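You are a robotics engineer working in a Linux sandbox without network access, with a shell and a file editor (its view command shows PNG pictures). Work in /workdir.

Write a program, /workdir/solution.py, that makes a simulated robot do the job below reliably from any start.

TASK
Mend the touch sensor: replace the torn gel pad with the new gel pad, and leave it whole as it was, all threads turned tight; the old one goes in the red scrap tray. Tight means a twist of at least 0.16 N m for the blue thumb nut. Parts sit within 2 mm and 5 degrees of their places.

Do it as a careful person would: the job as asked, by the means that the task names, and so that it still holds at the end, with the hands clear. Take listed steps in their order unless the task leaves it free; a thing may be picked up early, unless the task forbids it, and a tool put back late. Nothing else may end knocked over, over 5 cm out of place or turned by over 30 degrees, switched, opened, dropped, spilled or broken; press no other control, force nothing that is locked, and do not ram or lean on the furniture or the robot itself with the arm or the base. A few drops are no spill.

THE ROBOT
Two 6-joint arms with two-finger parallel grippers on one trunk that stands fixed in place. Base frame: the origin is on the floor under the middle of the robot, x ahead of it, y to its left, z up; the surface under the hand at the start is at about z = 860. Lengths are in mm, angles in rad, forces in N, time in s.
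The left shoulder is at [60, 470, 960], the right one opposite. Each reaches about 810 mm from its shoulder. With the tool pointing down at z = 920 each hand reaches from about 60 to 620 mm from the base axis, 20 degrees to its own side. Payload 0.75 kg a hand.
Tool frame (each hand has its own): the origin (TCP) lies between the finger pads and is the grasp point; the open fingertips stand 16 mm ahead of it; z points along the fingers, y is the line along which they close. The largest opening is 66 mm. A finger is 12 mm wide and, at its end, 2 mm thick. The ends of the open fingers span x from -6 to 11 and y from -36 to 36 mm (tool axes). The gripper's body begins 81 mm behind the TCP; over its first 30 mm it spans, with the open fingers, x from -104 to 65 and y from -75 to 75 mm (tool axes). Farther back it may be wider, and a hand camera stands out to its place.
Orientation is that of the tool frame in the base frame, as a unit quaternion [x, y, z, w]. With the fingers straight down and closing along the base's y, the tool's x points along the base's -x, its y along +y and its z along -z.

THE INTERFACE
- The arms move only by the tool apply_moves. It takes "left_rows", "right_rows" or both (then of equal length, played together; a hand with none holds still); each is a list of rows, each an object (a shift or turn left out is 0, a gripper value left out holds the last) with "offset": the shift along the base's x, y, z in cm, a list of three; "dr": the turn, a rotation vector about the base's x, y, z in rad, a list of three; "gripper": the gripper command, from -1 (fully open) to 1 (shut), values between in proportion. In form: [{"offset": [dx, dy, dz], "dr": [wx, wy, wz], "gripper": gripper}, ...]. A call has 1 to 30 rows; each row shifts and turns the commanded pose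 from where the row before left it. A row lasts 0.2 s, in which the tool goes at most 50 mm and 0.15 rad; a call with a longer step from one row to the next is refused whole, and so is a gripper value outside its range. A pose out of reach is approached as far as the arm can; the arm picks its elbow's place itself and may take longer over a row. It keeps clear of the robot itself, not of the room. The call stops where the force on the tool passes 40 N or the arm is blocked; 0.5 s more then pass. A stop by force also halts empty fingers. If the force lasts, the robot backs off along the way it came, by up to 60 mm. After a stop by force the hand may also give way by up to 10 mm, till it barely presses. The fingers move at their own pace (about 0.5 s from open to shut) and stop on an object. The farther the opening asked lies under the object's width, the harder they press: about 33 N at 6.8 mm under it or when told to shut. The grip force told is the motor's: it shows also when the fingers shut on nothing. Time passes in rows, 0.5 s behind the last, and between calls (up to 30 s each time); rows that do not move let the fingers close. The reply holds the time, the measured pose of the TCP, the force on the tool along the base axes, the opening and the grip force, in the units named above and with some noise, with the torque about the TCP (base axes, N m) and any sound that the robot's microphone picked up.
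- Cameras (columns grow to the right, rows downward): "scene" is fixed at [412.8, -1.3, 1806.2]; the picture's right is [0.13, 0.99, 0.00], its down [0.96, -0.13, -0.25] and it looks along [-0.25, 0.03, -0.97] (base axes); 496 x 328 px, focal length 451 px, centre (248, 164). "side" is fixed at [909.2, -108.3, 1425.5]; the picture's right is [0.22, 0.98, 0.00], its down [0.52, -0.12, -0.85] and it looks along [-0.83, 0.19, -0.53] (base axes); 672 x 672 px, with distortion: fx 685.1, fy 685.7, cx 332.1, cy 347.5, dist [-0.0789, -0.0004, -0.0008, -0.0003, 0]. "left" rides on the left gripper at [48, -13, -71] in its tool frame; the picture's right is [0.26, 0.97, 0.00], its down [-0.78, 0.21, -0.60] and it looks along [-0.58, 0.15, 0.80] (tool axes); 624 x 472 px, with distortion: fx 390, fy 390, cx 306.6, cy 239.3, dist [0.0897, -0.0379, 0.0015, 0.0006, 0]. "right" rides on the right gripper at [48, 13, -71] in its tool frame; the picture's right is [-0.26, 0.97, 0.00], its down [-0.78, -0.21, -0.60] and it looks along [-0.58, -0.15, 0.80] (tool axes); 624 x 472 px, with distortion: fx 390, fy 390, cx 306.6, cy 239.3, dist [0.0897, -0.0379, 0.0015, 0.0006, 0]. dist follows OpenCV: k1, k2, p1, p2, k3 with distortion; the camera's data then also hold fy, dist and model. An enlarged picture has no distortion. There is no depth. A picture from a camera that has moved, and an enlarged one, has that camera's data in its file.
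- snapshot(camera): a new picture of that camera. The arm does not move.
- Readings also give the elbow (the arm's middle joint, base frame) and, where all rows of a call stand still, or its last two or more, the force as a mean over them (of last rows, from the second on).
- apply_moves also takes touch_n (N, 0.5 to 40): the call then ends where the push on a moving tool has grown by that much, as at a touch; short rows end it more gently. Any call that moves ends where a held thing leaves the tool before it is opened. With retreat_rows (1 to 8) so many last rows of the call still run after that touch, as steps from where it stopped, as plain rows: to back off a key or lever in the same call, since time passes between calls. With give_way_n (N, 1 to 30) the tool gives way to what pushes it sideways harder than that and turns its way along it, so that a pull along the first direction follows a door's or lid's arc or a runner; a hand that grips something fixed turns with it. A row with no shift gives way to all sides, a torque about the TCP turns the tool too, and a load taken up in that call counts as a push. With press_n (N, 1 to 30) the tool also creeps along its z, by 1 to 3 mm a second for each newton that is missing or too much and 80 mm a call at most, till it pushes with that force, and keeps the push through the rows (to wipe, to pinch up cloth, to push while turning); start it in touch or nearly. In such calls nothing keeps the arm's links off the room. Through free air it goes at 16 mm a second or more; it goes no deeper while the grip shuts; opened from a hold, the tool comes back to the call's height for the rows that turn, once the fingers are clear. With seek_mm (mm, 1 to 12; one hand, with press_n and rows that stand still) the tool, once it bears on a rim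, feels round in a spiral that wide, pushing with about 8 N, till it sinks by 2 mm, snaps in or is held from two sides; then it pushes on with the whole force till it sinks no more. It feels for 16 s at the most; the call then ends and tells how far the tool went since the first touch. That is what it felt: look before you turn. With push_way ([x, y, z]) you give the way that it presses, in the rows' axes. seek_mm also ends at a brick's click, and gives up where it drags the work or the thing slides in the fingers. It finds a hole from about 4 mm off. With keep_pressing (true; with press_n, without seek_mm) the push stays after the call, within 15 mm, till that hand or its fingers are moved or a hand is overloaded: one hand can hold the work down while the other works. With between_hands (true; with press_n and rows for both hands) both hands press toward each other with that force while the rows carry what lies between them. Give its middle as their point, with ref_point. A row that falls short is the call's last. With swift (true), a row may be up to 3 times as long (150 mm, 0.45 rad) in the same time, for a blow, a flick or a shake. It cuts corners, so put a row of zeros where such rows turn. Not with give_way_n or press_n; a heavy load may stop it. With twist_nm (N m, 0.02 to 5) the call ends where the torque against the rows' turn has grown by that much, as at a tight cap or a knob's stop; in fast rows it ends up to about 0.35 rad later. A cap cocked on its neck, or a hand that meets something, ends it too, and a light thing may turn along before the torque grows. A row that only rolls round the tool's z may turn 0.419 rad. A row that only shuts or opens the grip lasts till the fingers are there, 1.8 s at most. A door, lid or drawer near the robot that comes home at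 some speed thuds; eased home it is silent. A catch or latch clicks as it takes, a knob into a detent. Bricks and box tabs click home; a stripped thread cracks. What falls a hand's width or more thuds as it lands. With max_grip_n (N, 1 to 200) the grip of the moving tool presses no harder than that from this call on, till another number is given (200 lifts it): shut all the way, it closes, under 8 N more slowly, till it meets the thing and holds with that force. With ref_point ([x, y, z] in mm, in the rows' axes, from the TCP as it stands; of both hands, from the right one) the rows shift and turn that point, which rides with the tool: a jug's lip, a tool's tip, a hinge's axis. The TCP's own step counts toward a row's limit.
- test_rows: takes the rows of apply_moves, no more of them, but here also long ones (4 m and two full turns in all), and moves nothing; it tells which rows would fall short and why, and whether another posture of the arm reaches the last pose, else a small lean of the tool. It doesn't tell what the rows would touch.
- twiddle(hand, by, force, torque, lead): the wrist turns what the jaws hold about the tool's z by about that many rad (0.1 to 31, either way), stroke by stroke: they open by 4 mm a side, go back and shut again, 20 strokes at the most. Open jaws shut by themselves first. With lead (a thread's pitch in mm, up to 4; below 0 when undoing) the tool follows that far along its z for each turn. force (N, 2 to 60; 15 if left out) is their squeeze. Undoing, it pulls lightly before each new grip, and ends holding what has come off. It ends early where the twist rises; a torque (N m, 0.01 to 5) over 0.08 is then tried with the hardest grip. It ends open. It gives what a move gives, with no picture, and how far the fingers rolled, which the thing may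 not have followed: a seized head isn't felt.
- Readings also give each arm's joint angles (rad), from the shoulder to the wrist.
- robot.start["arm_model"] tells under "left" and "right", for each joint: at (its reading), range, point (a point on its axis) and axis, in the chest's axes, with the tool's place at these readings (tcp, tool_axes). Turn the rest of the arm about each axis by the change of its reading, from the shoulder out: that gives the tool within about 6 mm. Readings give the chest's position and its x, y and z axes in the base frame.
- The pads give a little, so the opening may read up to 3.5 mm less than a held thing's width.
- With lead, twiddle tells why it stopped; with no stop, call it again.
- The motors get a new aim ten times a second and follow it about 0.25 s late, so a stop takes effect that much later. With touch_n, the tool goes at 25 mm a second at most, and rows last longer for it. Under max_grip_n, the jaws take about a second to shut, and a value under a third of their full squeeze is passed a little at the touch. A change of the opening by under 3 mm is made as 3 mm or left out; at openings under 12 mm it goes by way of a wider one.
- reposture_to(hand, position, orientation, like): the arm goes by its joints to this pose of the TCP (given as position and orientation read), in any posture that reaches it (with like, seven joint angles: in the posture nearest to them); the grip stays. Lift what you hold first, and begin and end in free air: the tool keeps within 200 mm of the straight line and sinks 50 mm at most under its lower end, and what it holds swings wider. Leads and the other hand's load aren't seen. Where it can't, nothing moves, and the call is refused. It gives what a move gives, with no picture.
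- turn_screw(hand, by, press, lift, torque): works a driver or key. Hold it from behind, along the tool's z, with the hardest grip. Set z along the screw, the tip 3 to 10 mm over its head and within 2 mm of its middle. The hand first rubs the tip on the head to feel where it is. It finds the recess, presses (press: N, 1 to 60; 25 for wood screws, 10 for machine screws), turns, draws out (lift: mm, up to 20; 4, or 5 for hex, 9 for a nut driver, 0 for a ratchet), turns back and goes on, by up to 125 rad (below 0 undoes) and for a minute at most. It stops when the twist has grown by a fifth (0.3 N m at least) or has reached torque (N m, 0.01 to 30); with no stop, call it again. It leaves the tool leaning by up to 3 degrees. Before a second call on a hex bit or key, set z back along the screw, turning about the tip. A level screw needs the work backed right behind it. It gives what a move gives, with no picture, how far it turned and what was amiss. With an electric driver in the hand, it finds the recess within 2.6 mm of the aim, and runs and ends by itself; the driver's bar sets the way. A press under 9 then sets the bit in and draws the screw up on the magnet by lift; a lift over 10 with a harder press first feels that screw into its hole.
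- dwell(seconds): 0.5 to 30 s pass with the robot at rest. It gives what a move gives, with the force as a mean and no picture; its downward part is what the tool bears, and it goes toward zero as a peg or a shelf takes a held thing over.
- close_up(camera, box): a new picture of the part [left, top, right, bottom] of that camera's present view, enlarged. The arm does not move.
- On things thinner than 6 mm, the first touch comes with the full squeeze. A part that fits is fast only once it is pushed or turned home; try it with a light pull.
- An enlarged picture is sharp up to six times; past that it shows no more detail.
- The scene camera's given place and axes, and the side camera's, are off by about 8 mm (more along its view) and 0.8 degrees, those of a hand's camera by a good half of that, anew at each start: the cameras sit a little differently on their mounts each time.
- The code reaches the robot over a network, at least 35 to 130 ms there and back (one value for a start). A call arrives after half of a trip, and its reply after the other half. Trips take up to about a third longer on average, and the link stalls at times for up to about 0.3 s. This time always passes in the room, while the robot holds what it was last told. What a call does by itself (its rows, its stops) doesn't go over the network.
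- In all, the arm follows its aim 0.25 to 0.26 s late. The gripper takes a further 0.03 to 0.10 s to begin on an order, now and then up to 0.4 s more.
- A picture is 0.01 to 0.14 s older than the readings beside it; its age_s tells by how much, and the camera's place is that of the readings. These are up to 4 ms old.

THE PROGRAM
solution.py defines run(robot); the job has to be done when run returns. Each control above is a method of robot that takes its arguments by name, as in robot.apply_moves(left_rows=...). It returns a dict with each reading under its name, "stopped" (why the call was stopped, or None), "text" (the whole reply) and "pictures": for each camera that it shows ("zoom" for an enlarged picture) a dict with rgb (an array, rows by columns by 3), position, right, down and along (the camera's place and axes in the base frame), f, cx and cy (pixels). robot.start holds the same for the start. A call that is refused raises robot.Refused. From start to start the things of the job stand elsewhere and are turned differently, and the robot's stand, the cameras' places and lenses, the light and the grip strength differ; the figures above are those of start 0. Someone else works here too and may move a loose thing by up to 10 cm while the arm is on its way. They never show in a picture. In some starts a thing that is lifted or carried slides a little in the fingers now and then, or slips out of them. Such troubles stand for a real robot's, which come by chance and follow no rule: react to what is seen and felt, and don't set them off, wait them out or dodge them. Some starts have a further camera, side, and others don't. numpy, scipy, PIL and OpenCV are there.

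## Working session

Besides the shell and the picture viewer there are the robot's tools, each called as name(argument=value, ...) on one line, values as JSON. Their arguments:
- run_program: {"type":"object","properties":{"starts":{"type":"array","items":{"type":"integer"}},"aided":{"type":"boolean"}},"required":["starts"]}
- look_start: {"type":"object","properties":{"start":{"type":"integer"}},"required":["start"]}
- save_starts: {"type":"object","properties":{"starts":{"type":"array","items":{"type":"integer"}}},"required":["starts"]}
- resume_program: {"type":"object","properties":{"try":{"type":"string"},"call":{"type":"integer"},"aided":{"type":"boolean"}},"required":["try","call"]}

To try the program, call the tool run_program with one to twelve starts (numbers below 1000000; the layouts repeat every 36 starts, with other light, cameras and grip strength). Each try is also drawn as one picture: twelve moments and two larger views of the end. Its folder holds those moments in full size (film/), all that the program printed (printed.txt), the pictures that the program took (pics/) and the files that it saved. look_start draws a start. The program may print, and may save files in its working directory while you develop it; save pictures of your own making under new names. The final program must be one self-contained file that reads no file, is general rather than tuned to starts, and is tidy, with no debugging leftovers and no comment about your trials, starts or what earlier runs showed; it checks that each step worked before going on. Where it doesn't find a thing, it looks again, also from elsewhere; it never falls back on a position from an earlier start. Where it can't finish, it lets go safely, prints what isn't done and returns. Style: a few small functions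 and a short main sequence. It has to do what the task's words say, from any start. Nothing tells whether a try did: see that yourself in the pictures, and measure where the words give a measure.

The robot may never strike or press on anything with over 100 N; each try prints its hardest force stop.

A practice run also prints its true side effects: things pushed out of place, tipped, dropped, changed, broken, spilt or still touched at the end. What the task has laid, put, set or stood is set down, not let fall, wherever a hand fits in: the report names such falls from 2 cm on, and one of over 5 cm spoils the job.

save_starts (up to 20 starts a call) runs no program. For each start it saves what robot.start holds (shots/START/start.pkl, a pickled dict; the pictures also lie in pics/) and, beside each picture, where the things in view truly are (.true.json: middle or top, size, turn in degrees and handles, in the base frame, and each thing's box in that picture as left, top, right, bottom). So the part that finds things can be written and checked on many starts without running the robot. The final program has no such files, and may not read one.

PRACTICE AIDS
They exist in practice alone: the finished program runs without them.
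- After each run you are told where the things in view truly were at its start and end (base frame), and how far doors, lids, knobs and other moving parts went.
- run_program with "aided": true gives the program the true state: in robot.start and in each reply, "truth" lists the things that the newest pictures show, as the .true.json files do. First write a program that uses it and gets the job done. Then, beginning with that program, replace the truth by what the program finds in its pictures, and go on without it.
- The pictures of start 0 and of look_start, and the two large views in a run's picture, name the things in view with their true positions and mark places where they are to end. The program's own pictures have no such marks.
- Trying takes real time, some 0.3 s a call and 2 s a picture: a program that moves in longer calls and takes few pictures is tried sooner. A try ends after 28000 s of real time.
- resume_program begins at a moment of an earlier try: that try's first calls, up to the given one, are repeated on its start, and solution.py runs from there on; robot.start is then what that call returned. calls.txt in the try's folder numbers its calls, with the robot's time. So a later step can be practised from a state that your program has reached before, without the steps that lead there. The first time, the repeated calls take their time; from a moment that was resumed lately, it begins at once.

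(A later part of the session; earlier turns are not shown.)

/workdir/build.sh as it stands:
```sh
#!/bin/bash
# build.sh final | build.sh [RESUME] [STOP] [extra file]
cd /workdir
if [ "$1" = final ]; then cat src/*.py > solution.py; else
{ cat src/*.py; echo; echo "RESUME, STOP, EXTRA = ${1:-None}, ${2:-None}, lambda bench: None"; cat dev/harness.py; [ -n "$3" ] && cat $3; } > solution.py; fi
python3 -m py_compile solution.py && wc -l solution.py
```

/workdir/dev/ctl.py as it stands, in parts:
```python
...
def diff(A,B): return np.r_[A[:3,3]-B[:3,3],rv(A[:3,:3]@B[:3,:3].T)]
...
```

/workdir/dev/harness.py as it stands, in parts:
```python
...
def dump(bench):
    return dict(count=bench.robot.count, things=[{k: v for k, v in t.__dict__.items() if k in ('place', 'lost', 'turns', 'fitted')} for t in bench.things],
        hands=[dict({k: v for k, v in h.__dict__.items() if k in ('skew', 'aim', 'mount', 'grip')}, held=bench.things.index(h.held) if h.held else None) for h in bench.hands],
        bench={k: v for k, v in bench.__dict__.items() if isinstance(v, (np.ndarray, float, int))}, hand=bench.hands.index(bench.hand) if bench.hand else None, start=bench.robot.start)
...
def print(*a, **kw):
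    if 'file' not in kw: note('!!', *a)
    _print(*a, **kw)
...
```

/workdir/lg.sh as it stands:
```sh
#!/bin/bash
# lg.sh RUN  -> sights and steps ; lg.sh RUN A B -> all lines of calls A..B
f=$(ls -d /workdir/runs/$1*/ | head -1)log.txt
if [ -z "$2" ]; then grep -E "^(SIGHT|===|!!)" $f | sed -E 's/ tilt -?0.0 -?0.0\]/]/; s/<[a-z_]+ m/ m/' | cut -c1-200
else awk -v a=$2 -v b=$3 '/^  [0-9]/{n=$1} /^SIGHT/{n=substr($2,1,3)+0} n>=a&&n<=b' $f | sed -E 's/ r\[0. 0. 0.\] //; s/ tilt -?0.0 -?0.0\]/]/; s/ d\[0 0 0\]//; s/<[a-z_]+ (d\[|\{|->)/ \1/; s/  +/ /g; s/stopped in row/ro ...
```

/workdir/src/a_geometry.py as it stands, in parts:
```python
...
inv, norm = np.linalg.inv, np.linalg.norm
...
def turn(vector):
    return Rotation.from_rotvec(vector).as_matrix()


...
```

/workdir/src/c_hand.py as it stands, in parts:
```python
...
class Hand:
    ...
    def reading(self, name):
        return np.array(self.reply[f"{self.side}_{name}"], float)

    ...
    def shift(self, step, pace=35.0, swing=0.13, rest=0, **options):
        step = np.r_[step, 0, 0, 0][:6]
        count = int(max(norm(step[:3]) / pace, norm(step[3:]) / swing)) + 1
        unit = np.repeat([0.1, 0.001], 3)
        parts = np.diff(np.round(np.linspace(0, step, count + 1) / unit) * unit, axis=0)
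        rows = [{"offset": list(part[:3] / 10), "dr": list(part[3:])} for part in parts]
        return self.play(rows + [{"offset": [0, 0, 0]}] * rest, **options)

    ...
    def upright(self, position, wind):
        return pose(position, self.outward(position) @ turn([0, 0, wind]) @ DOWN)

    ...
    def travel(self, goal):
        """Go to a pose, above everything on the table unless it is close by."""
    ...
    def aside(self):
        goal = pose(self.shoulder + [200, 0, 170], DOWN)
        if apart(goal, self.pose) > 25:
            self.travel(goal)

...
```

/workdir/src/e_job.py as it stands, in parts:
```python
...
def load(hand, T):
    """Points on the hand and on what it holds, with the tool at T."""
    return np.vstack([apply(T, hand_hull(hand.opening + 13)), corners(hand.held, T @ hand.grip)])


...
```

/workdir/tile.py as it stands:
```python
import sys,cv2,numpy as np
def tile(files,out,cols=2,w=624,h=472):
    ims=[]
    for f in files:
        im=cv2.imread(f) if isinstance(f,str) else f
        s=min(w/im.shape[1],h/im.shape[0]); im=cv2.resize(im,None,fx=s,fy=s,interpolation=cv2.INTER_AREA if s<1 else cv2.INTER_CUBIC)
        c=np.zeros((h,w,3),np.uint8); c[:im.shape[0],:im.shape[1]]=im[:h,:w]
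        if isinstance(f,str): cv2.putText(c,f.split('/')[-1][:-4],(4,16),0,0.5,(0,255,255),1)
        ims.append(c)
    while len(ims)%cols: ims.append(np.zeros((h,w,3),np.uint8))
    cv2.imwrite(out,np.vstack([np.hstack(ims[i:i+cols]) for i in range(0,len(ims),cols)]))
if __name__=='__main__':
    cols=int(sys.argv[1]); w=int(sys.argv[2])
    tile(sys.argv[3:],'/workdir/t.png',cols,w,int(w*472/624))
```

View /workdir/runs/023_start6/film.png

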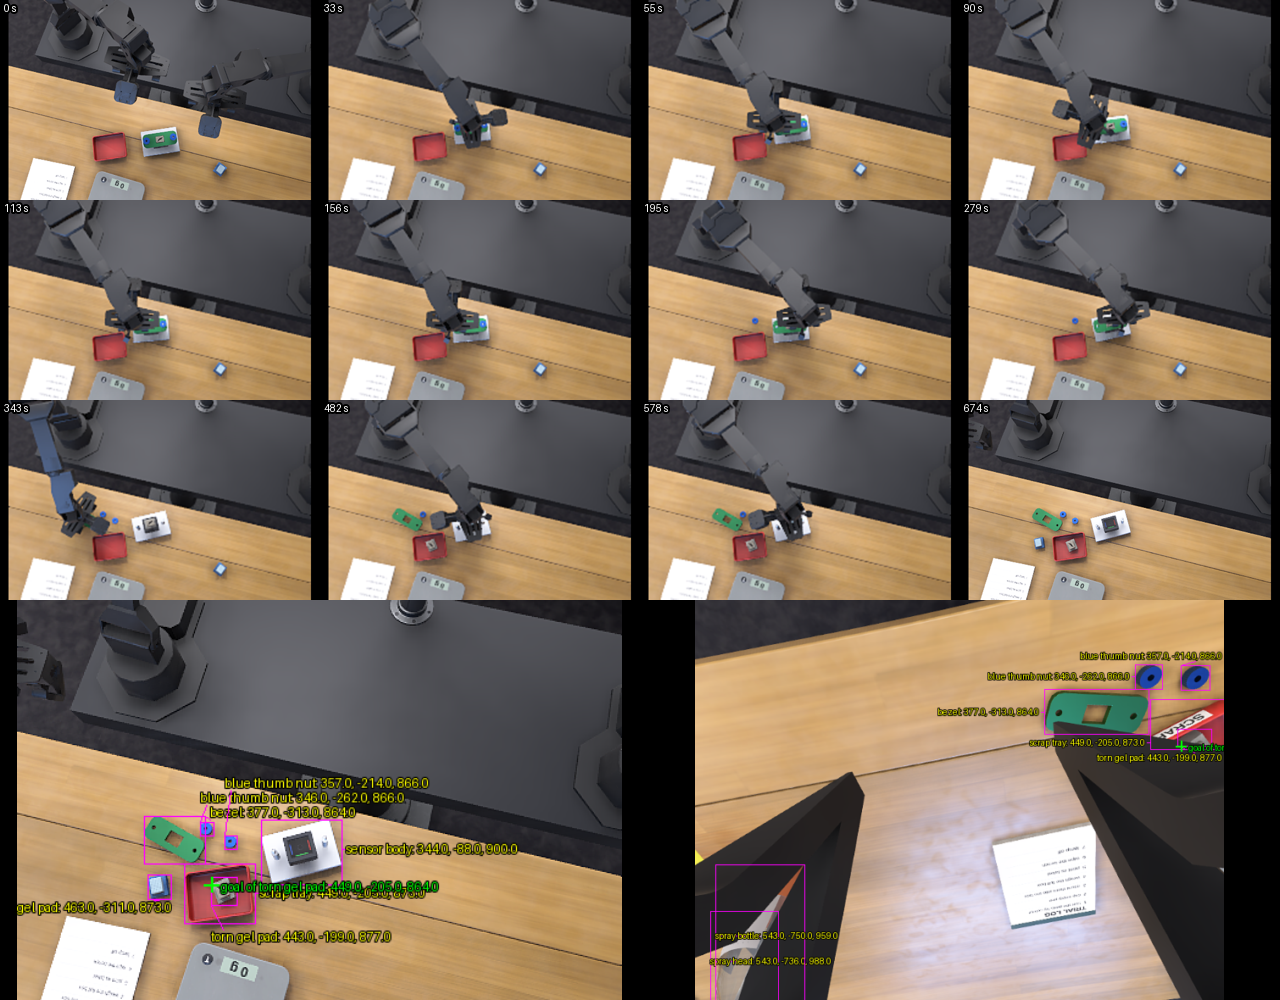

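```bash
cd /workdir; ./lg.sh 023_start6 330 372 210
```

```text
SIGHT 330_new_pad set_down<park<fetch m [0.95] [344.7 33.1 2.6 yaw 123.9] moved [-0.1 -1.4 -0.6] skew [ 1.9 0.3 -0. ]
 331 t420 r jaws<reach_round -> p[ 261.1 -469.3 267.6] z[-0.2 -1.3] q0.00 f[ 0.8 -0.1 0.7] tz-0.02 w66.0 g0.1 
 332 t422 l move<rise d[ 0. 0. 94.8] r[ 0.3 0.7 -0.3] -> p[344.6 34.5 145. ] z[-1.9 -0.5] q-0.02 f[-4.5 6.8 -2.4] tz-0.02 w66.0 g0.0 
 333 t427 l move<travel d[-84.5 435.6 109.1] r[-0.6 -0.6 57.1] -> p[262.2 468.4 256.4] z[-0.2 -2.1] q-0.02 f[ 1.5 0.1 -1.1] tz0.02 w66.0 g0.0 
 334 t431 r move<travel d[ 55.4 475.4 -133. ] r[ 4.5 -4.6 34. ] -> p[314.6 4.4 128.2] z[3.5 3.7] q0.48 f[-4.1 -7.4 -2.2] tz-0.03 w66.0 g0.1 
SIGHT 335_new_pad look_over<reach_round<take m [0.99] [343.1 31.9 1.7 yaw 122.2] moved [-1.5 -1.2 -0.9] skew [0.2 0.2 0. ]
 336 t433 r roll<travel d[0. 0. 0.] r[ 6.5 7.5 -90.4] -> p[315.3 4.8 129.4] z[3.6 3.8] q2.05 f[-4.5 -6.1 -3. ] tz-0.01 w66.0 g0.1 
 337 t434 r move<travel d[25.6 23.2 -4.4] r[ 7.4 -2.8 -0.6] -> p[341.1 26.1 123.2] z[ 6.3 10.7] q2.05 f[-2.7 -6.8 -2.3] tz-0.02 w66.0 g0.1 
 338 t436 r move<travel d[ -0.2 1.9 -82.3] r[-7. 4. -0.1] -> p[341.5 28.1 42.3] z[2.7 4.3] q2.05 f[-3.4 -5.7 -0.7] tz0.02 w66.0 g0.1 
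SIGHT 339_new_pad reach_round<take<fetch m [0.91] [346.4 32.5 0.9 yaw 122.3] moved [ 3.3 0.6 -0.8] skew [-0.2 0.1 0. ]
 340 t437 r jaws<reach_round -> p[341.1 27.7 41.3] z[2.5 3.9] q2.05 f[-4.2 -8.8 -3. ] tz-0.01 w42.8 g0.1 
 341 t438 r glide<reach_round d[ 3.3 2.6 -15. ] -> p[342.4 30. 26.2] z[2.2 3.6] q2.05 f[-3.5 -7.7 -0.4] tz0.01 w42.8 g0.0 
 342 t438 r glide<reach_round d[ 2.3 0.9 -7.4] -> p[343.8 31.5 19. ] z[2.3 3.6] q2.05 f[-4.3 -6.8 -0.1] tz-0.02 w42.8 g0.1 
 343 t439 r glide<reach_round d[ 1.4 -0.1 -4. ] -> p[346.1 31.8 15.9] z[2.4 3.7] q2.05 f[-2.1 -6.6 -0.5] tz0.00 w42.8 g0.1 
 344 t440 r glide<reach_round d[-0.2 -0.3 -4. ] -> p[347. 33.8 14.7] z[2.7 4.3] q2.05 f[0.3 0.7 1.5] tz0.00 w42.8 g0.0 
 345 t441 r glide<reach_round d[-0.9 -1.7 -3.4] -> p[346. 31.6 6.3] z[2.5 3.9] q2.05 f[1.2 4.1 1.9] tz-0.03 w42.8 g0.1 
 346 t442 r reach_round<take d[0. 0. 2.] -> p[345.5 31. 5.7] z[2.4 3.7] q2.05 f[-1.1 -2.7 -0.4] tz-0.03 w42.8 g0.1 
 347 t443 r jaws<shut_on<lift{'max_grip_n': 200} -> p[345.5 30.9 5.6] z[2.4 3.7] q2.05 f[1.9 2.8 0.7] tz-0.02 w29.2 g32.9 
 348 t445 r lift<take d[ 0. 0. 35.] -> p[344.8 29.5 31.7] z[1.9 2.8] q2.05 f[-1. -1. -2.6] tz0.02 w29.2 g32.7 
 349 t447 r move<rise d[ 0. 0. 99.3] r[ 7.5 -4.6 0.9] -> p[347.4 32.8 126.9] z[ 6. 10.] q2.03 f[ 3.7 5.5 -0.4] tz0.02 w29.2 g33.2 
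 350 t448 r roll<travel d[0. 0. 0.] r[-11.9 -20. 88.2] -> p[348.3 33.8 129.7] z[ 6.3 10.5] q0.44 f[3.8 5.8 0.5] tz0.02 w29.2 g32.8 
 351 t451 r move<travel d[ -10.4 -163. 6.9] r[-11.9 8.7 -8.5] -> p[ 338.3 -127.5 145.3] z[-1.1 -1. ] q0.42 f[3.8 5.1 1.1] tz-0.03 w29.2 g33.1 
SIGHT 352_sensor look_over<offer<fit m [0.83, 0.91] [345.8 -87.1 1.4 yaw 115.9] moved [ 0.6 -0.3 -0.2] skew [-1.8 -0.3 0. ] grip [-1.3 -0.6 19.5] tilt [-0.8 4.2]
 353 t452 r roll<travel d[0. 0. 0.] r[ -0.2 0.4 -94.1] -> p[ 337.6 -129.1 146.3] z[-1.3 -1.3] q2.05 f[ 3.1 4.1 -0.1] tz-0.03 w29.2 g32.5 
 354 t454 r move<travel d[ 6.8 43.1 -21.3] r[ 1.6 -2.7 3.8] -> p[342.4 -90.3 131.3] z[1.7 0.8] q2.05 f[-2.1 -3.4 -0.5] tz-0.01 w29.2 g32.4 
 355 t455 r move<travel d[ 2. 4.3 -42.9] -> p[345.4 -84. 92.6] z[2.2 1.4] q2.05 f[-0.5 0.9 2.1] tz0.00 w29.2 g32.6 
SIGHT 356_sensor offer<fit<attempt m [0.76, 0.92] [344.4 -86.5 1.4 yaw 115.7] moved [-1.5 0.6 0. ] skew [-2.5 0.5 0. ] grip [-1.4 -0.5 19.3] tilt [0.2 4.2]
 357 t456 r offer<fit d[0. 0. 0.] r[ 0. 0. -1.3] -> p[345.7 -83.9 92.1] z[2.3 1.5] q2.07 f[0.6 0.4 1.8] tz-0.01 w29.2 g32.8 
 358 t457 r glide<offer d[-2. -0.7 -8.4] -> p[344.5 -85.1 83.6] z[2.2 1.3] q2.08 f[0.8 0.9 1.6] tz0.00 w29.2 g32.6 
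 359 t458 r glide<offer d[-1.2 0.1 -4.2] -> p[343.7 -85. 79.5] z[2.4 1.4] q2.08 f[0.4 0.5 1.2] tz0.01 w29.2 g33.1 
 360 t458 r glide<offer d[-0.6 0.1 -4. ] -> p[342.5 -85.2 75.9] z[2.4 1.4] q2.08 f[1. 0.8 1.8] tz0.01 w29.2 g33.0 
SIGHT 361_sensor offer<fit<attempt m [0.75, 0.97] [344.6 -86.5 1.0 yaw 115.7] moved [ 0.3 -0. -0.4] skew [-2.5 0.4 0. ] grip [-1.4 -0.5 19.4] tilt [0.2 4.2]
 362 t459 r offer<fit d[0. 0. 0.] r[0. 0. 0.1] -> p[342.4 -85.3 75.6] z[2.3 1.3] q2.08 f[0.5 0.8 1.3] tz-0.02 w29.2 g32.9 
 363 t460 r glide<offer d[ 0.5 0.3 -6.6] -> p[343.3 -84.1 69.6] z[2.3 1.4] q2.08 f[0.6 0.9 1.8] tz0.01 w29.2 g32.9 
 364 t461 r glide<offer d[-0.1 -0.5 -4. ] -> p[342.4 -84.8 65.9] z[2.3 1.4] q2.08 f[0. 0.6 2.7] tz0.01 w29.2 g32.8 
 365 t462 r glide<offer d[ 0.5 0. -3.4] -> p[342.7 -84.6 62.7] z[2.3 1.4] q2.08 f[-0.2 0.4 2.4] tz-0.01 w29.2 g33.0 
 366 t463 r touch_down<fit d[ 0. 0. -26.3]{'touch_n': 5} -> p[342.9 -85.5 58.4] z[2.3 1.4] q2.08 f[-0.9 -1.1 -1.6] tz0.01 w29.2 g32.9 row 4 the force on the tool changed by as much as was asked; the commanded p
 367 t464 r touch_down<fit d[ 0. 0. -22.]{'touch_n': 5} -> p[343.3 -86. 59.1] z[2.1 1.2] q2.08 f[-0.8 -2.7 -2.5] tz-0.03 w29.2 g33.2 row 4 the force on the tool changed by as much as was asked; the commanded po
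 368 t482 r fit<attempt d[0. 0. 0.]{'press_n': 8, 'seek_mm': 4} -> p[344.4 -84.8 57.8] z[1.4 0.6] q2.06 f[-4.3 -8.6 13.3] tz0.06 w29.1 g32.0 the right tool went since the first touch: [0.2, -0.1, -0.3]
 369 t483 r touch_down<fit d[ 0. 0. -21.4]{'touch_n': 5} -> p[344. -85.1 58. ] z[1.8 0.9] q2.06 f[-1.3 -2.3 1.8] tz0.01 w29.1 g32.3 row 4 the force on the tool changed by as much as was asked; the commanded pos
!! Trouble: the new pad does not go in
 372 t487 r move<rise d[ 0. 0. 73.] r[-1. 0.7 1.5] -> p[345.4 -84. 123.5] z[ 0.5 -0.7] q2.04 f[-0.4 -2.3 -2.4] tz-0.01 w29.1 g32.4 
```

```bash
cd /workdir; ls runs/023_start21/*.jpg | tail -3; python3 tile.py 2 624 $(ls runs/023_start21/*.jpg | tail -2) runs/023_start6/339_new_pad.jpg runs/023_start6/361_sensor.jpg; ./lg.sh 023_start21 695 740 200
```

```text
runs/023_start21/702_sensor.jpg
runs/023_start21/718_sensor.jpg
runs/023_start21/734_sensor.jpg
 695 t945 l move<rise d[ 0. 0. 25.] r[1. 1. 0.8] -> p[347.2 160.8 133.2] z[-1.8 0.3] q0.34 f[-1.3 1.9 -2.2] tz-0.05 w66.0 g0.1 
 696 t947 l roll<travel d[0. 0. 0.] r[ 1.2 0. 48.8] -> p[347.6 161.5 137. ] z[-1.6 1. ] q1.20 f[-1.7 1.7 -1.4] tz0.03 w66.0 g0.0 
 697 t948 l move<travel d[-13.6 -49.2 -0.9] r[-2. -0.5 -5.7] -> p[332.8 112.4 139.8] z[-0.5 -1.1] q1.20 f[-2.7 5. -1.7] tz0.00 w66.0 g0.1 
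SIGHT 698_sensor look_over<reach_round<slide_sensor m [0.88] [356.9 121.0 1.2 yaw 105.0] moved [-1.2 1.9 0. ] skew [2.7 0.3 0. ]
 699 t950 l roll<travel d[0. 0. 0.] r[ 1.6 2.9 85.9] -> p[332.5 112. 139.8] z[-1.3 -0.1] q2.69 f[-3.4 3.6 -2.2] tz-0.03 w66.0 g0.0 
 700 t951 l move<travel d[ 24.4 9. -14.8] r[0.1 0.9 3.2] -> p[356.1 122.4 125.6] z[-2.6 0.2] q2.69 f[-3.3 4.5 -0.5] tz-0.03 w66.0 g0.0 
 701 t952 l move<travel d[ 0.8 -1.4 -23.4] -> p[358.9 118.8 106. ] z[-2.2 -0.4] q2.69 f[ 0. -1.9 1.7] tz0.00 w66.0 g0.1 
SIGHT 702_sensor reach_round<slide_sensor<push_back m [0.81] [356.1 117.0 2.2 yaw 105.0] moved [-0.7 -4. 1. ] skew [ 2.2 0.8 -0. ]
 703 t953 l jaws<reach_round -> p[358.8 118.8 105.6] z[-2.2 -0.4] q2.69 f[ 1. -0.8 2.3] tz-0.01 w66.0 g0.1 
 704 t955 l glide<reach_round d[ -1.9 -1.3 -37.7] -> p[358.2 118. 68.1] z[-2.2 -0.4] q2.69 f[ 0.8 -0.8 1.9] tz-0.01 w66.0 g0.0 
 705 t956 l glide<reach_round d[ -1.4 -0.7 -19. ] -> p[357.1 118.1 50.4] z[-2.2 -0.4] q2.69 f[ 0.5 -0.5 1.9] tz-0.04 w66.0 g0.0 
 706 t957 l glide<reach_round d[ -0.7 -0.8 -10.1] -> p[356.3 117.4 39.5] z[-2.1 -0.4] q2.69 f[0.3 0.5 2. ] tz0.01 w66.0 g0.1 
 707 t958 l glide<reach_round d[-0.1 -0.3 -4.7] -> p[356.3 117.2 35.2] z[-2.1 -0.4] q2.69 f[ 0.2 -0.9 2.5] tz-0.01 w66.0 g0.0 
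 708 t959 l glide<reach_round d[-0.1 -0.1 -4. ] -> p[356.2 116.9 30.1] z[-2.1 -0.4] q2.69 f[ 1.2 -0.4 1.2] tz-0.03 w66.0 g0.0 
 709 t960 l reach_round<slide_sensor d[0. 0. 2.] -> p[356. 116.8 29.9] z[-2.1 -0.4] q2.69 f[-0.2 0.2 0.5] tz-0.01 w66.0 g0.2 
 710 t961 l jaws<shut_on<slide_sensor{'max_grip_n': 200} -> p[357.4 117.9 29.6] z[-2.1 -0.5] q2.69 f[-0.2 0.8 3.6] tz0.08 w43.6 g33.3 
 711 t964 l slide_sensor<push_back d[ 54.1 -62.4 0. ] -> p[405.8 60. 29.7] z[-3.1 0.6] q2.70 f[-14.1 16.5 6. ] tz0.06 w44.0 g32.7 
 712 t965 l slide_sensor<push_back d[-5.7 4.5 0. ] -> p[405.6 60.2 29.7] z[-2.5 -0.1] q2.70 f[ 2.8 -2.4 10.3] tz0.04 w44.0 g32.8 
 713 t966 l jaws<slide_sensor -> p[404.2 59.7 26.4] z[-2.6 -0.2] q2.70 f[ 1.8 -2.7 2. ] tz-0.01 w65.6 g0.0 
 714 t968 l move<rise d[ 0. 0. 104.6] r[-3.6 -3.7 1.1] -> p[403.7 56.7 118.7] z[ 0.1 -2.5] q2.73 f[-0.3 0.5 -2.3] tz-0.03 w65.6 g0.1 
!! The sensor is mended.
=== END (call 714)
 715 t969 l jaws<grip_nut -> p[404.1 57. 119. ] z[ 0.2 -2.4] q2.73 f[ 2.8 -2.4 -0.9] tz-0.02 w34.8 g0.0 
 716 t971 l roll<grip_nut d[0. 0. 0.] r[ 5. -15. -155.8] -> p[403.3 56.2 118.5] z[ 0.6 -4.7] q-0.01 f[ 5.7 -6.9 0.5] tz-0.01 w34.8 g0.0 
 717 t972 l move<grip_nut d[ 12.4 -38.6 -3.3] r[ 3.5 3. -1.2] -> p[411.2 32.7 126.2] z[-1. -3.1] q0.01 f[-3.3 3.9 -2.2] tz0.01 w34.8 g0.1 
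SIGHT 718_sensor grip_nut<probe<EXTRA m [0.8] [406.5 62.6 1.6 yaw 105.2] moved [ 1.9 3.5 -0.6] skew [2.3 0.3 0. ]
 719 t974 l glide<grip_nut d[ 3.2 -6.7 -22.8] -> p[414.4 25.4 102.8] z[-1.1 -3. ] q0.01 f[ 2.1 -3.2 1.2] tz-0.07 w34.8 g0.1 
 720 t975 l glide<grip_nut d[ 0.9 -1.6 -11.1] -> p[415.8 23.9 80.3] z[-1.8 -2.2] q0.01 f[ 8.5 -8.1 1.7] tz-0.03 w34.8 g0.1 
 721 t976 l jaws<shut_on<grip_nut{'max_grip_n': 200} -> p[414.5 22.6 80.2] z[-1.5 -2.2] q0.01 f[ 8.3 -10.1 1.1] tz-0.06 w19.6 g32.9 
 722 t977 l roll<probe<EXTRA d[0. 0. 0.] r[0.1 0.2 5.2] -> p[414.5 22.5 80.2] z[-1.4 -2. ] q0.06 f[ 6.4 -8.1 1.5] tz-0.31 w20.0 g33.1 
 723 t978 l roll<probe<EXTRA d[0. 0. 0.] r[0.2 0.2 7.4] -> p[420.6 27.2 80.6] z[-0.9 -1.9] q0.20 f[-1.5 5.1 -4.5] tz-0.30 w20.0 g32.5 
 724 t980 l roll<probe<EXTRA d[0. 0. 0.] r[0.1 0.2 4.6] -> p[422.3 28.7 80.3] z[-0.7 -1.6] q0.27 f[-0.7 3.8 -3.3] tz-0.28 w20.0 g33.0 
 725 t981 l roll<probe<EXTRA d[0. 0. 0.] r[0.1 0.2 5.3] -> p[423.8 29.7 80.2] z[-0.5 -1.5] q0.37 f[ 8.9 -6.8 -0.3] tz-0.28 w20.0 g33.2 
 726 t982 l roll<probe<EXTRA d[0. 0. 0.] r[0.1 0.2 5.1] -> p[423.6 29.6 80.2] z[-0.4 -1.3] q0.46 f[ 9.2 -8.5 -0.1] tz-0.24 w20.0 g32.6 
 727 t983 l roll<probe<EXTRA d[0. 0. 0.] r[0.1 0.2 4.9] -> p[423.3 29.6 80.3] z[-0.2 -1.2] q0.55 f[-0.2 4.3 -4.1] tz-0.20 w20.0 g32.6 
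!! LOOSEN -0.31 -0.30 -0.28 -0.28 -0.24 -0.20 grip 32.6
 728 t984 l jaws<open_up<probe{'max_grip_n': 200} -> p[415.8 24.2 83.8] z[-0.2 -1.4] q0.58 f[-2. 3.5 -3.1] tz0.00 w32.8 g0.0 
 729 t985 l open_up<probe<EXTRA d[-0.9 -0.2 35. ] -> p[415.9 24.7 110.5] z[ 0.7 -2.3] q0.58 f[-1. 0.9 0.2] tz0.03 w32.8 g0.1 
 730 t986 l jaws<open_up -> p[415.5 24.6 98.2] z[-0. -1.5] q0.58 f[ 3.5 -5. -0.2] tz-0.05 w66.0 g0.1 
 731 t988 l jaws<grip_nut -> p[415.4 24.3 103.8] z[ 0.3 -1.9] q0.58 f[-2.8 2.9 -1.8] tz0.02 w35.2 g0.1 
 732 t989 l roll<grip_nut d[0. 0. 0.] r[ -0.7 -1.1 -33.3] -> p[412.7 22.8 108.6] z[-0.6 -3.1] q0.00 f[-2.5 3.8 -0.4] tz0.03 w35.2 g0.2 
 733 t990 l move<grip_nut d[-17.5 81.3 0. ] r[0.3 0.5 5. ] -> p[395.4 104.5 101.1] z[-1.5 -2.2] q-0.01 f[ 6.2 -6.5 0.4] tz0.00 w35.2 g0.1 
SIGHT 734_sensor grip_nut<probe<EXTRA m [0.37] [406.5 62.6 1.6 yaw 105.2] moved [0. 0. 0.] skew [2.3 0.3 0. ]
!! Traceback (most recent call last):
 File "solution.py", line 1086, in run
 EXTRA(bench)
 ~~~~~^^^^^^^
 File "solution.py", line 1096, in EXTRA
 for n in bench.nuts: probe(bench, n)
 ~~~~~^^^^^^^^^^
 File "solution.py", line 1090, in probe
 hand = bench.hand; grip_nut(bench, nut, 0); out = []; q0 = hand.wound
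 ~~~~~~~~^^^^^^^^^^^^^^^
 File "solution.py", line 788, in grip_nut
 bench.sight(hand, bench.sensor)
 ~~~~~~~~~~~^^^^^^^^^^^^^^^^^^^^
 File "solution.py", line 1035, in sight
 try: return _sight(self, hand, thing, *a, **kw)
 ~~~~~~^^^^^^^^^^^^^^^^^^^^^^^^^^^^^
 File "solution.py", line 609, in sight
 raise Mishap(f"the {thing.name} is not where it was")
<run_path>.Mishap: the sensor is not where it was
```

View /workdir/t.png

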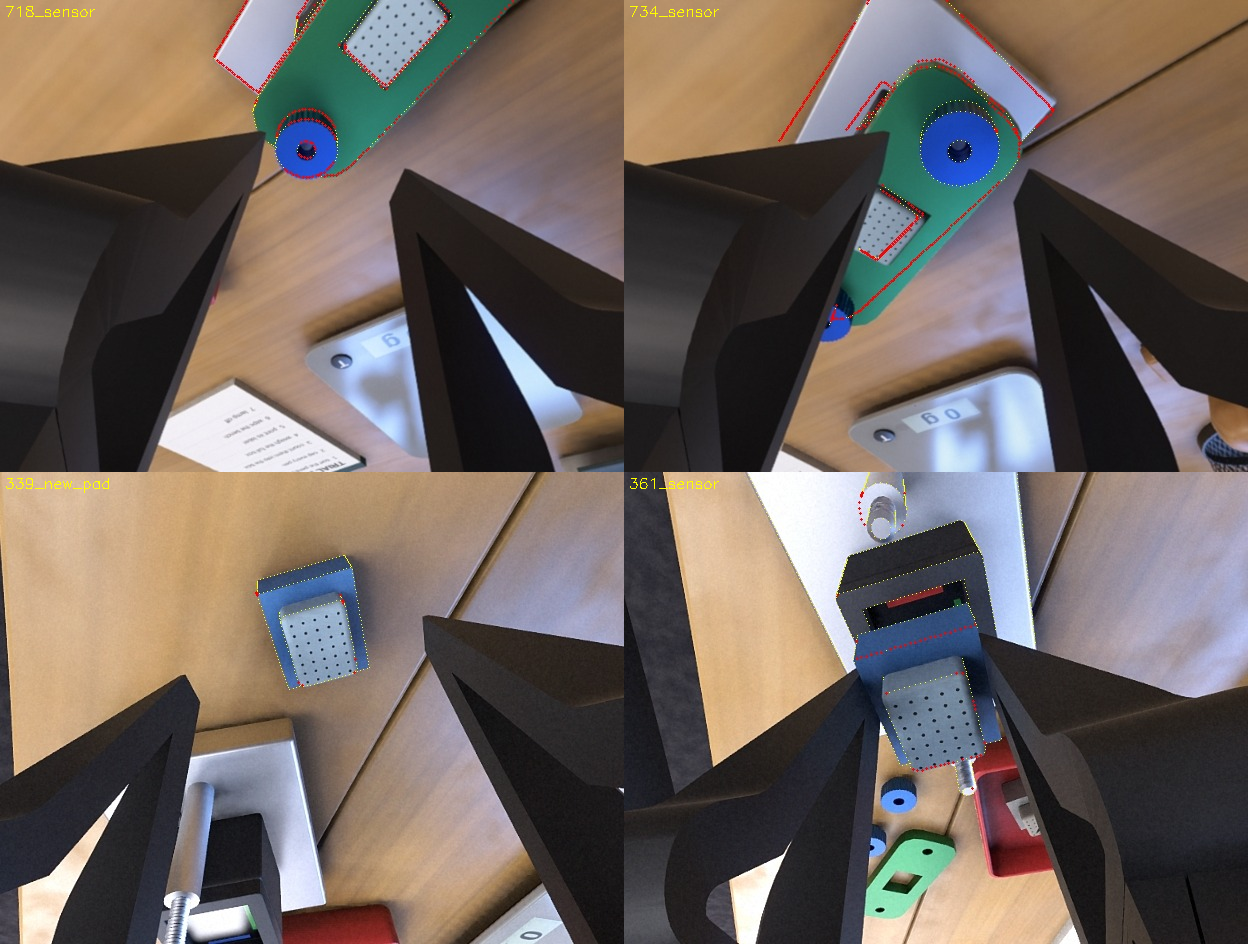

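```bash
cd /workdir; cat > dev/x_lag.py <<'EOF'
def EXTRA(bench):
    hand = bench.hands[0]; bench.hands[1].aside(); rec = []; cmd = np.zeros(3)
    play = hand.play
    def logged(rows, **o):
        nonlocal cmd
        r = play(rows, **o); cmd = cmd + 10 * np.sum([x.get('offset', [0, 0, 0]) for x in rows], 0)
        rec.append(dict(tag=tag, t=hand.reply['t'], cmd=cmd.copy(), aim=hand.aim.copy(), p=hand.reading('position'), q=hand.reading('joint angles'), f=hand.reading('contact_force'), o=hand.reading('orientation'))); return r
    hand.play = logged
    for d in (430, 500, 545):
        tag = 'go'; out = turn([0, 0, -.55]); hand.travel(hand.upright(hand.shoulder + out @ [d, 0, 30], 0.5))
        for tag, v, n in (('dn', [0, 0, -3], 10), ('still', [0, 0, 0], 2), ('out', [1, 0, 0], 5), ('in', [-1, 0, 0], 7), ('dn', [0, 0, -3], 3), ('up', [0, 0, 3], 8), ('still', [0, 0, 0], 2), ('out', [1, 0, 0], 4), ('tan', [0, 1.5, 0], 4), ('-tan', [0, -1.5, 0], 5)):
            for _ in range(n): hand.shift(out @ v)
    pickle.dump(dict(rec=rec, start=bench.robot.start), open('rec.pkl', 'wb'))
plan = lambda bench: []
EOF
./build.sh None None dev/x_lag.py
```

```text
1102 solution.py
```

run_program(starts=[0])

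```text
start 0: the program ran to its end; ended at 132 s after 159 calls; force stops 0; side effects: none; picture: runs/024_start0/film.png
truly, at the start (base frame, mm): sensor body middle [323.0, 59.0, 900.0], turned -112.0 degrees; gel pad middle [405.0, 241.0, 873.0], turned -85.0 degrees; bezel middle [323.0, 59.0, 930.0], turned -112.0 degrees; blue thumb nut middle [338.0, 99.0, 940.0], turned -112.0 degrees; blue thumb nut middle [307.0, 19.0, 940.0], turned -112.0 degrees; torn gel pad middle [323.0, 59.0, 923.0], turned -112.0 degrees; red scrap tray top [298.0, -195.0, 864.0], turned -63.0 degrees; scrap tray middle [298.0, -195.0, 873.0], turned -63.0 degrees; ink pad middle [540.0, 240.0, 866.0], turned -94.0 degrees; kitchen scale tare button middle [507.0, -142.0, 879.0], slid to -0.0 (shut 0.0, open 2.0); rubber stamp middle [540.0, 100.0, 899.0], turned -82.0 degrees; stapler arm middle [551.0, 430.0, 901.0], turned to -0.0 degrees (shut 0.0, open 9.0); stapler middle [550.0, 430.0, 876.0], turned -15.0 degrees; kitchen scale middle [595.0, -90.0, 869.0], turned -92.0 degrees; mug middle [700.0, 280.0, 907.0], turned 110.0 degrees; pen pot middle [695.0, 110.0, 909.0], turned -90.0 degrees
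truly, at the end (base frame, mm): sensor body middle [323.0, 59.0, 900.0], turned -112.0 degrees; gel pad middle [365.0, 182.0, 873.0], turned -83.0 degrees; bezel middle [323.0, 59.0, 930.0], turned -112.0 degrees; blue thumb nut middle [338.0, 99.0, 940.0], turned -112.0 degrees; blue thumb nut middle [307.0, 19.0, 940.0], turned -112.0 degrees; torn gel pad middle [323.0, 59.0, 923.0], turned -112.0 degrees; red scrap tray top [298.0, -195.0, 864.0], turned -63.0 degrees; spray head middle [493.0, -686.0, 988.0], turned -90.0 degrees; spray bottle middle [493.0, -700.0, 959.0], turned -90.0 degrees; stapler arm middle [551.0, 430.0, 901.0], turned to -0.0 degrees (shut 0.0, open 9.0); scrap tray middle [298.0, -195.0, 873.0], turned -63.0 degrees; stapler middle [550.0, 430.0, 876.0], turned -15.0 degrees
truly, parts that move: kitchen scale tare button slides from 0 (shut) to 2 (open) mm: -0 at the start, -0 to -0 on the way, -0 at the end; stapler arm turns from 0 (shut) to 9 (open) degrees: -0 at the start, -0 to -0 on the way, -0 at the end
The sensor is mended.
```

```bash
cd /workdir; cat > dev/lag.py <<'EOF'
import pickle,numpy as np
from scipy.spatial.transform import Rotation as R
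from scipy.optimize import least_squares
np.set_printoptions(precision=1,suppress=True,linewidth=200)
D=pickle.load(open('/workdir/runs/024_start0/rec.pkl','rb')); m=D['start']['arm_model']['left']; chest=np.array(D['start']['chest position'])
def fk(q):
    T=np.eye(4)
    for j in range(7):
        r=R.from_rotvec(np.array(m['axis'][j])/np.linalg.norm(m['axis'][j])*(q[j]-m['at'][j])).as_matrix(); p=np.array(m['point'][j]); A=np.eye(4); A[:3,:3]=r; A[:3,3]=p-r@p; T=T@A
    return T[:3,:3]@np.array(m['tcp'])+T[:3,3]+chest, T[:3,:3]@np.array(m['tool_axes']).T
p0=np.array(D['start']['left_position']); print(p0)
idx=[0,1,3,4,5,6]; rows=[]
for r in D['rec']:
    goal=np.array([335,250,1083.])+r['cmd']
    def res(x):
        q=np.zeros(7); q[idx]=x; p,Q=fk(q); return np.r_[p-goal,200*R.from_matrix(Q@r['aim'].T).as_rotvec()]
    x=least_squares(res,r['q'][idx]).x; rows.append(np.r_[x,r['q'][idx]-x,r['p']-goal,r['f']])
rows=np.array(rows); np.save('/tmp/lag.npy',rows)
import cv2
im=np.full((1000,1500,3),255,np.uint8); n=len(rows); X=(np.arange(n)*1480/n+10).astype(int)
def plot(y,k,scale,col,name=''):
    y0=55+k*110; cv2.line(im,(0,y0),(1500,y0),(220,220,220)); cv2.polylines(im,[np.c_[X,y0-y*scale].astype(np.int32)],False,col,1); 
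    if name: cv2.putText(im,name,(2,y0-40),0,.45,col)
for k in range(5):
    plot(rows[:,6+k]*1000,k,2.0,(0,0,200),f'q{idx[k]} err (50px=25 mrad)'); plot(np.r_[0,np.diff(rows[:,k])].clip(-.02,.02)*1000,k,2.5,(200,100,0))
for k in range(3): plot(rows[:,12+k],5+k,5,(0,0,0),'xyz'[k]+' err (50px=10mm)')
plot(rows[:,16],8,5,(0,120,0),'fy'); plot(rows[:,17],8,5,(120,0,120))
t=None
for i,r in enumerate(D['rec']):
    if r['tag']!=t: t=r['tag']; cv2.line(im,(X[i]-4,0),(X[i]-4,1000),(200,200,200)); cv2.putText(im,t[:4],(X[i]-3,990),0,.35,(0,0,0))
cv2.imwrite('/workdir/t.png',im)
EOF
python3 dev/lag.py
```

```text
[ 334.8  250.  1083.2]/workdir/dev/lag.py:9: RuntimeWarning: invalid value encountered in divide
  r=R.from_rotvec(np.array(m['axis'][j])/np.linalg.norm(m['axis'][j])*(q[j]-m['at'][j])).as_matrix(); p=np.array(m['point'][j]); A=np.eye(4); A[:3,:3]=r; A[:3,3]=p-r@p; T=T@A
numpy/linalg/_linalg.py:2431: RuntimeWarning: invalid value encountered in det
  r = _umath_linalg.det(a, signature=signature)
Traceback (most recent call last):
  File "/workdir/dev/lag.py", line 17, in <module>
    x=least_squares(res,r['q'][idx]).x; rows.append(np.r_[x,r['q'][idx]-x,r['p']-goal,r['f']])
      ~~~~~~~~~~~~~^^^^^^^^^^^^^^^^^
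  File "/workdir/dev/lag.py", line 16, in res
    q=np.zeros(7); q[idx]=x; p,Q=fk(q); return np.r_[p-goal,200*R.from_matrix(Q@r['aim'].T).as_rotvec()]
                                                                ~~~~~~~~~~~~~^^^^^^^^^^^^^^
  File "scipy/spatial/transform/_rotation.pyx", line 1159, in scipy.spatial.transform._rotation.Rotation.from_matrix
numpy.linalg.LinAlgError: SVD did not converge
```

View /workdir/t.png

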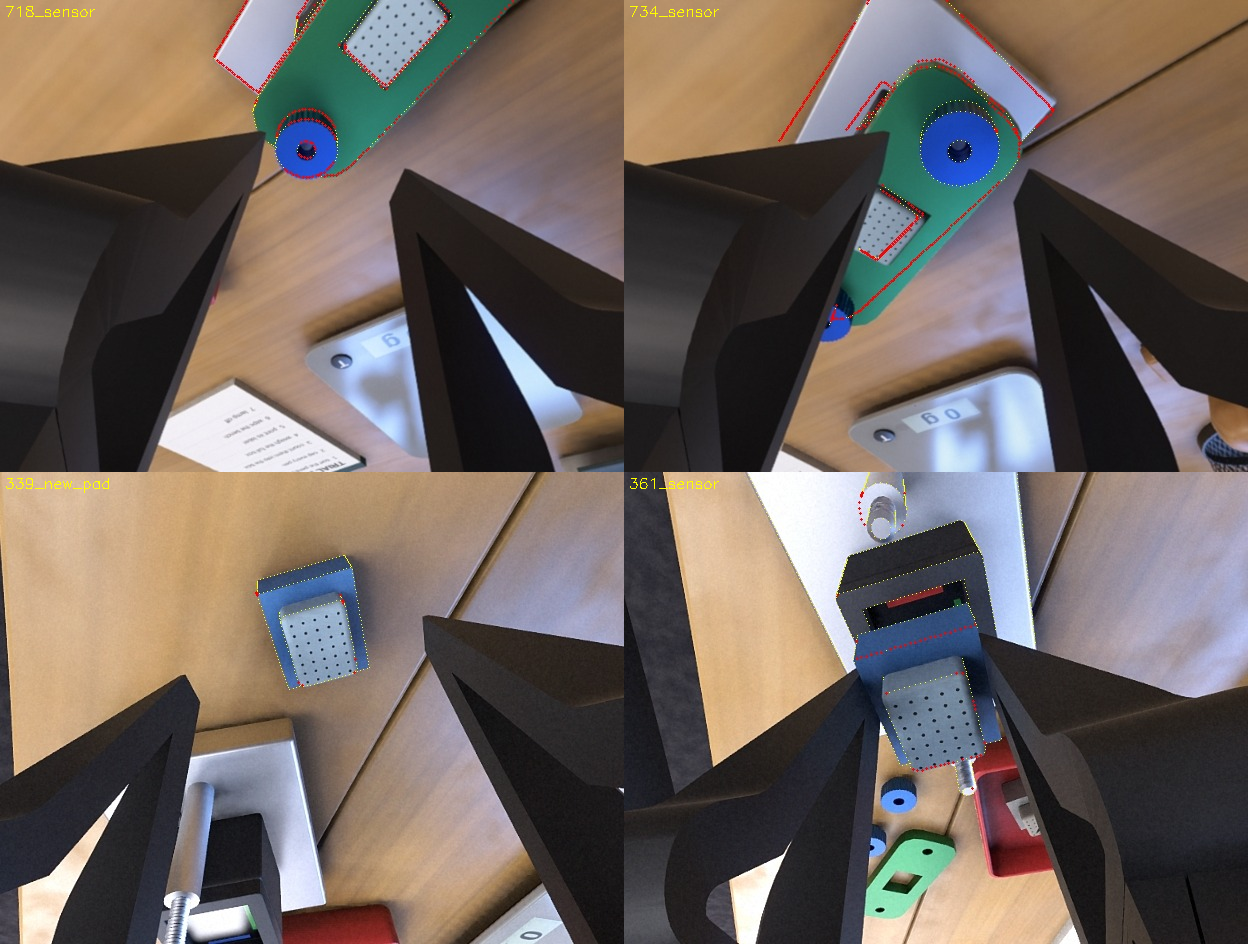

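```bash
cd /workdir; sed -i 's/for j in range(7):/for j in (0,1,3,4,5,6):/' dev/lag.py; python3 dev/lag.py 2>&1 | tail -3
```

```text
[ 334.8  250.  1083.2]
```

View /workdir/t.png

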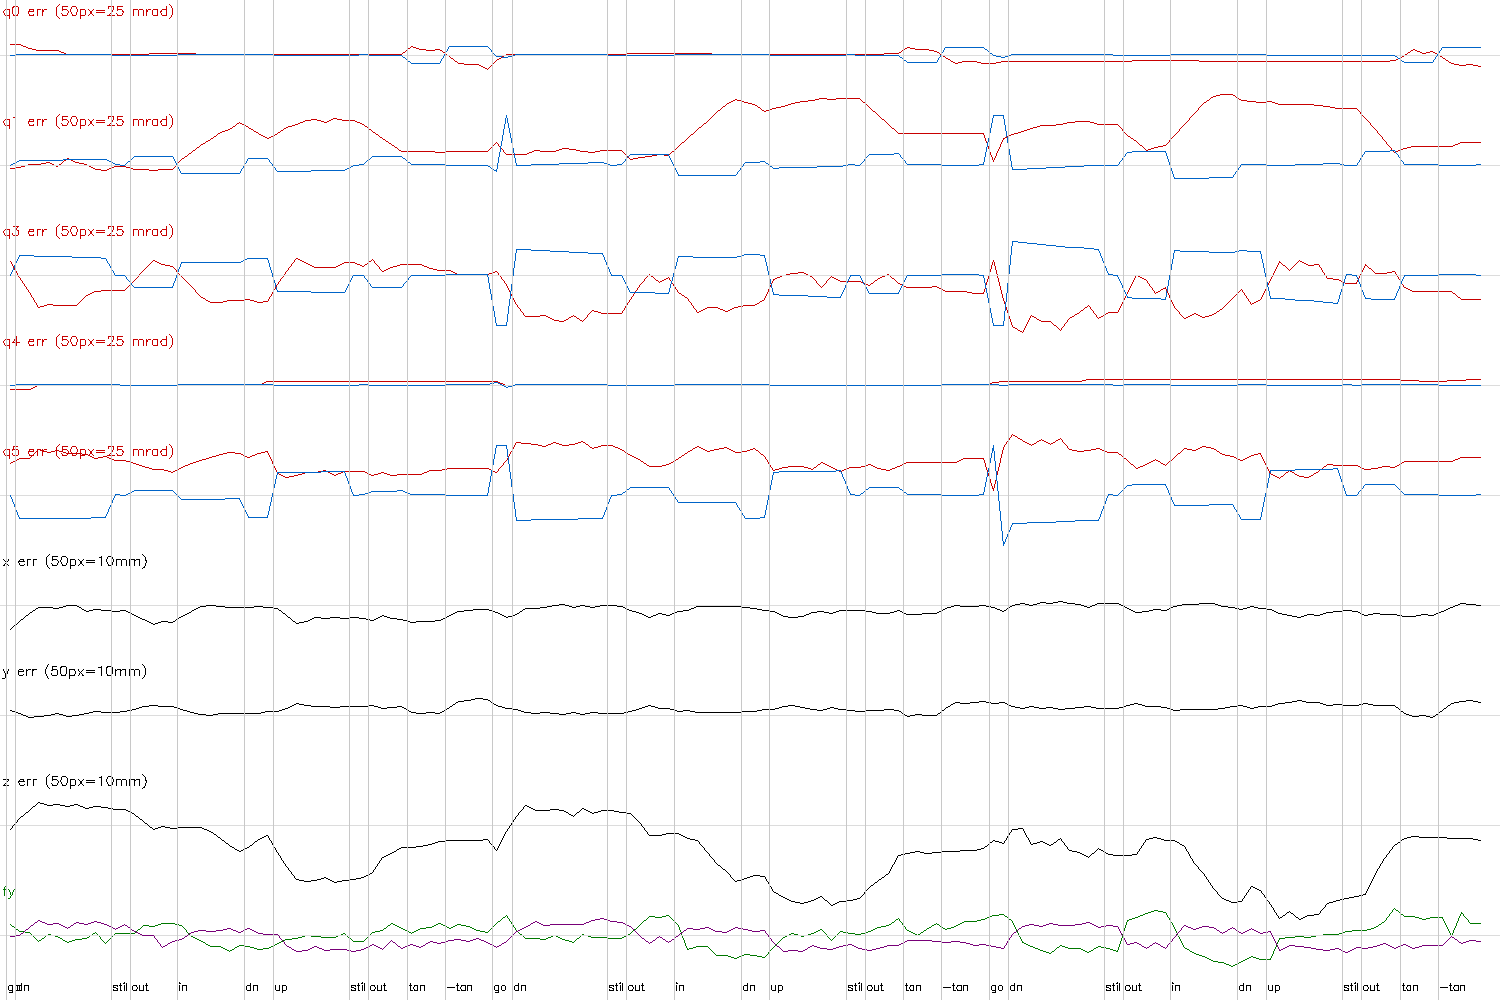

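```bash
cd /workdir; cat > dev/jumps.py <<'EOF'
import re,sys,numpy as np
np.set_printoptions(precision=1,suppress=True)
for run in sys.argv[1:]:
    last={}; n=0
    for l in open(f'/workdir/runs/{run}/log.txt'):
        m=re.match(r'  (\d+) t(\d+) (\w) (\S+) d\[(.*?)\] r\[(.*?)\] (.*?)-> p\[(.*?)\].* f\[(.*?)\]',l)
        if not m: continue
        v=lambda s:np.array(s.split(),float); d,p,f=v(m[5]),v(m[8]),v(m[9]); h=m[3]
        if h in last and 'touch' not in m[7] and m[4].split('<')[0] in ('glide','jaws'):
            e=p-last[h][0]-d
            if e[2]<-4: 
                out=(p[:2]-[60,470 if h=='l' else -470]); r=np.linalg.norm(out); print(run,m[1],m[4][:22],f"r{r:.0f} z{p[2]:.0f} d out {d[:2]@out/r:.1f} dz {d[2]:.1f} extra {e[2]:.1f} f_out {last[h][1][:2]@out/r:.0f}->{f[:2]@out/r:.0f}")
            n+=1
        last[h]=(p,f)
    print(run,'of',n)
EOF
python3 dev/jumps.py 023_start21 023_start6 022_start0 018_start0
```

```text
023_start21 110 glide<grip_nut<undo r514 z90 d out -1.6 dz -9.6 extra -6.6 f_out 2->5
023_start21 634 glide<grip_nut<run_dow r503 z87 d out -2.0 dz -9.7 extra -6.0 f_out 1->3
023_start21 720 glide<grip_nut<probe r571 z80 d out 1.8 dz -11.1 extra -11.4 f_out 4->12
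023_start21 730 jaws<open_up<probe r570 z98 d out 0.0 dz 0.0 extra -12.3 f_out -1->6
023_start21 of 343
023_start6 169 glide<grip_nut<undo r507 z86 d out -2.4 dz -9.2 extra -5.9 f_out 6->10
023_start6 345 glide<reach_round<take r577 z6 d out -1.9 dz -3.4 extra -5.0 f_out 1->4
023_start6 of 214
022_start0 of 135
018_start0 of 135
```

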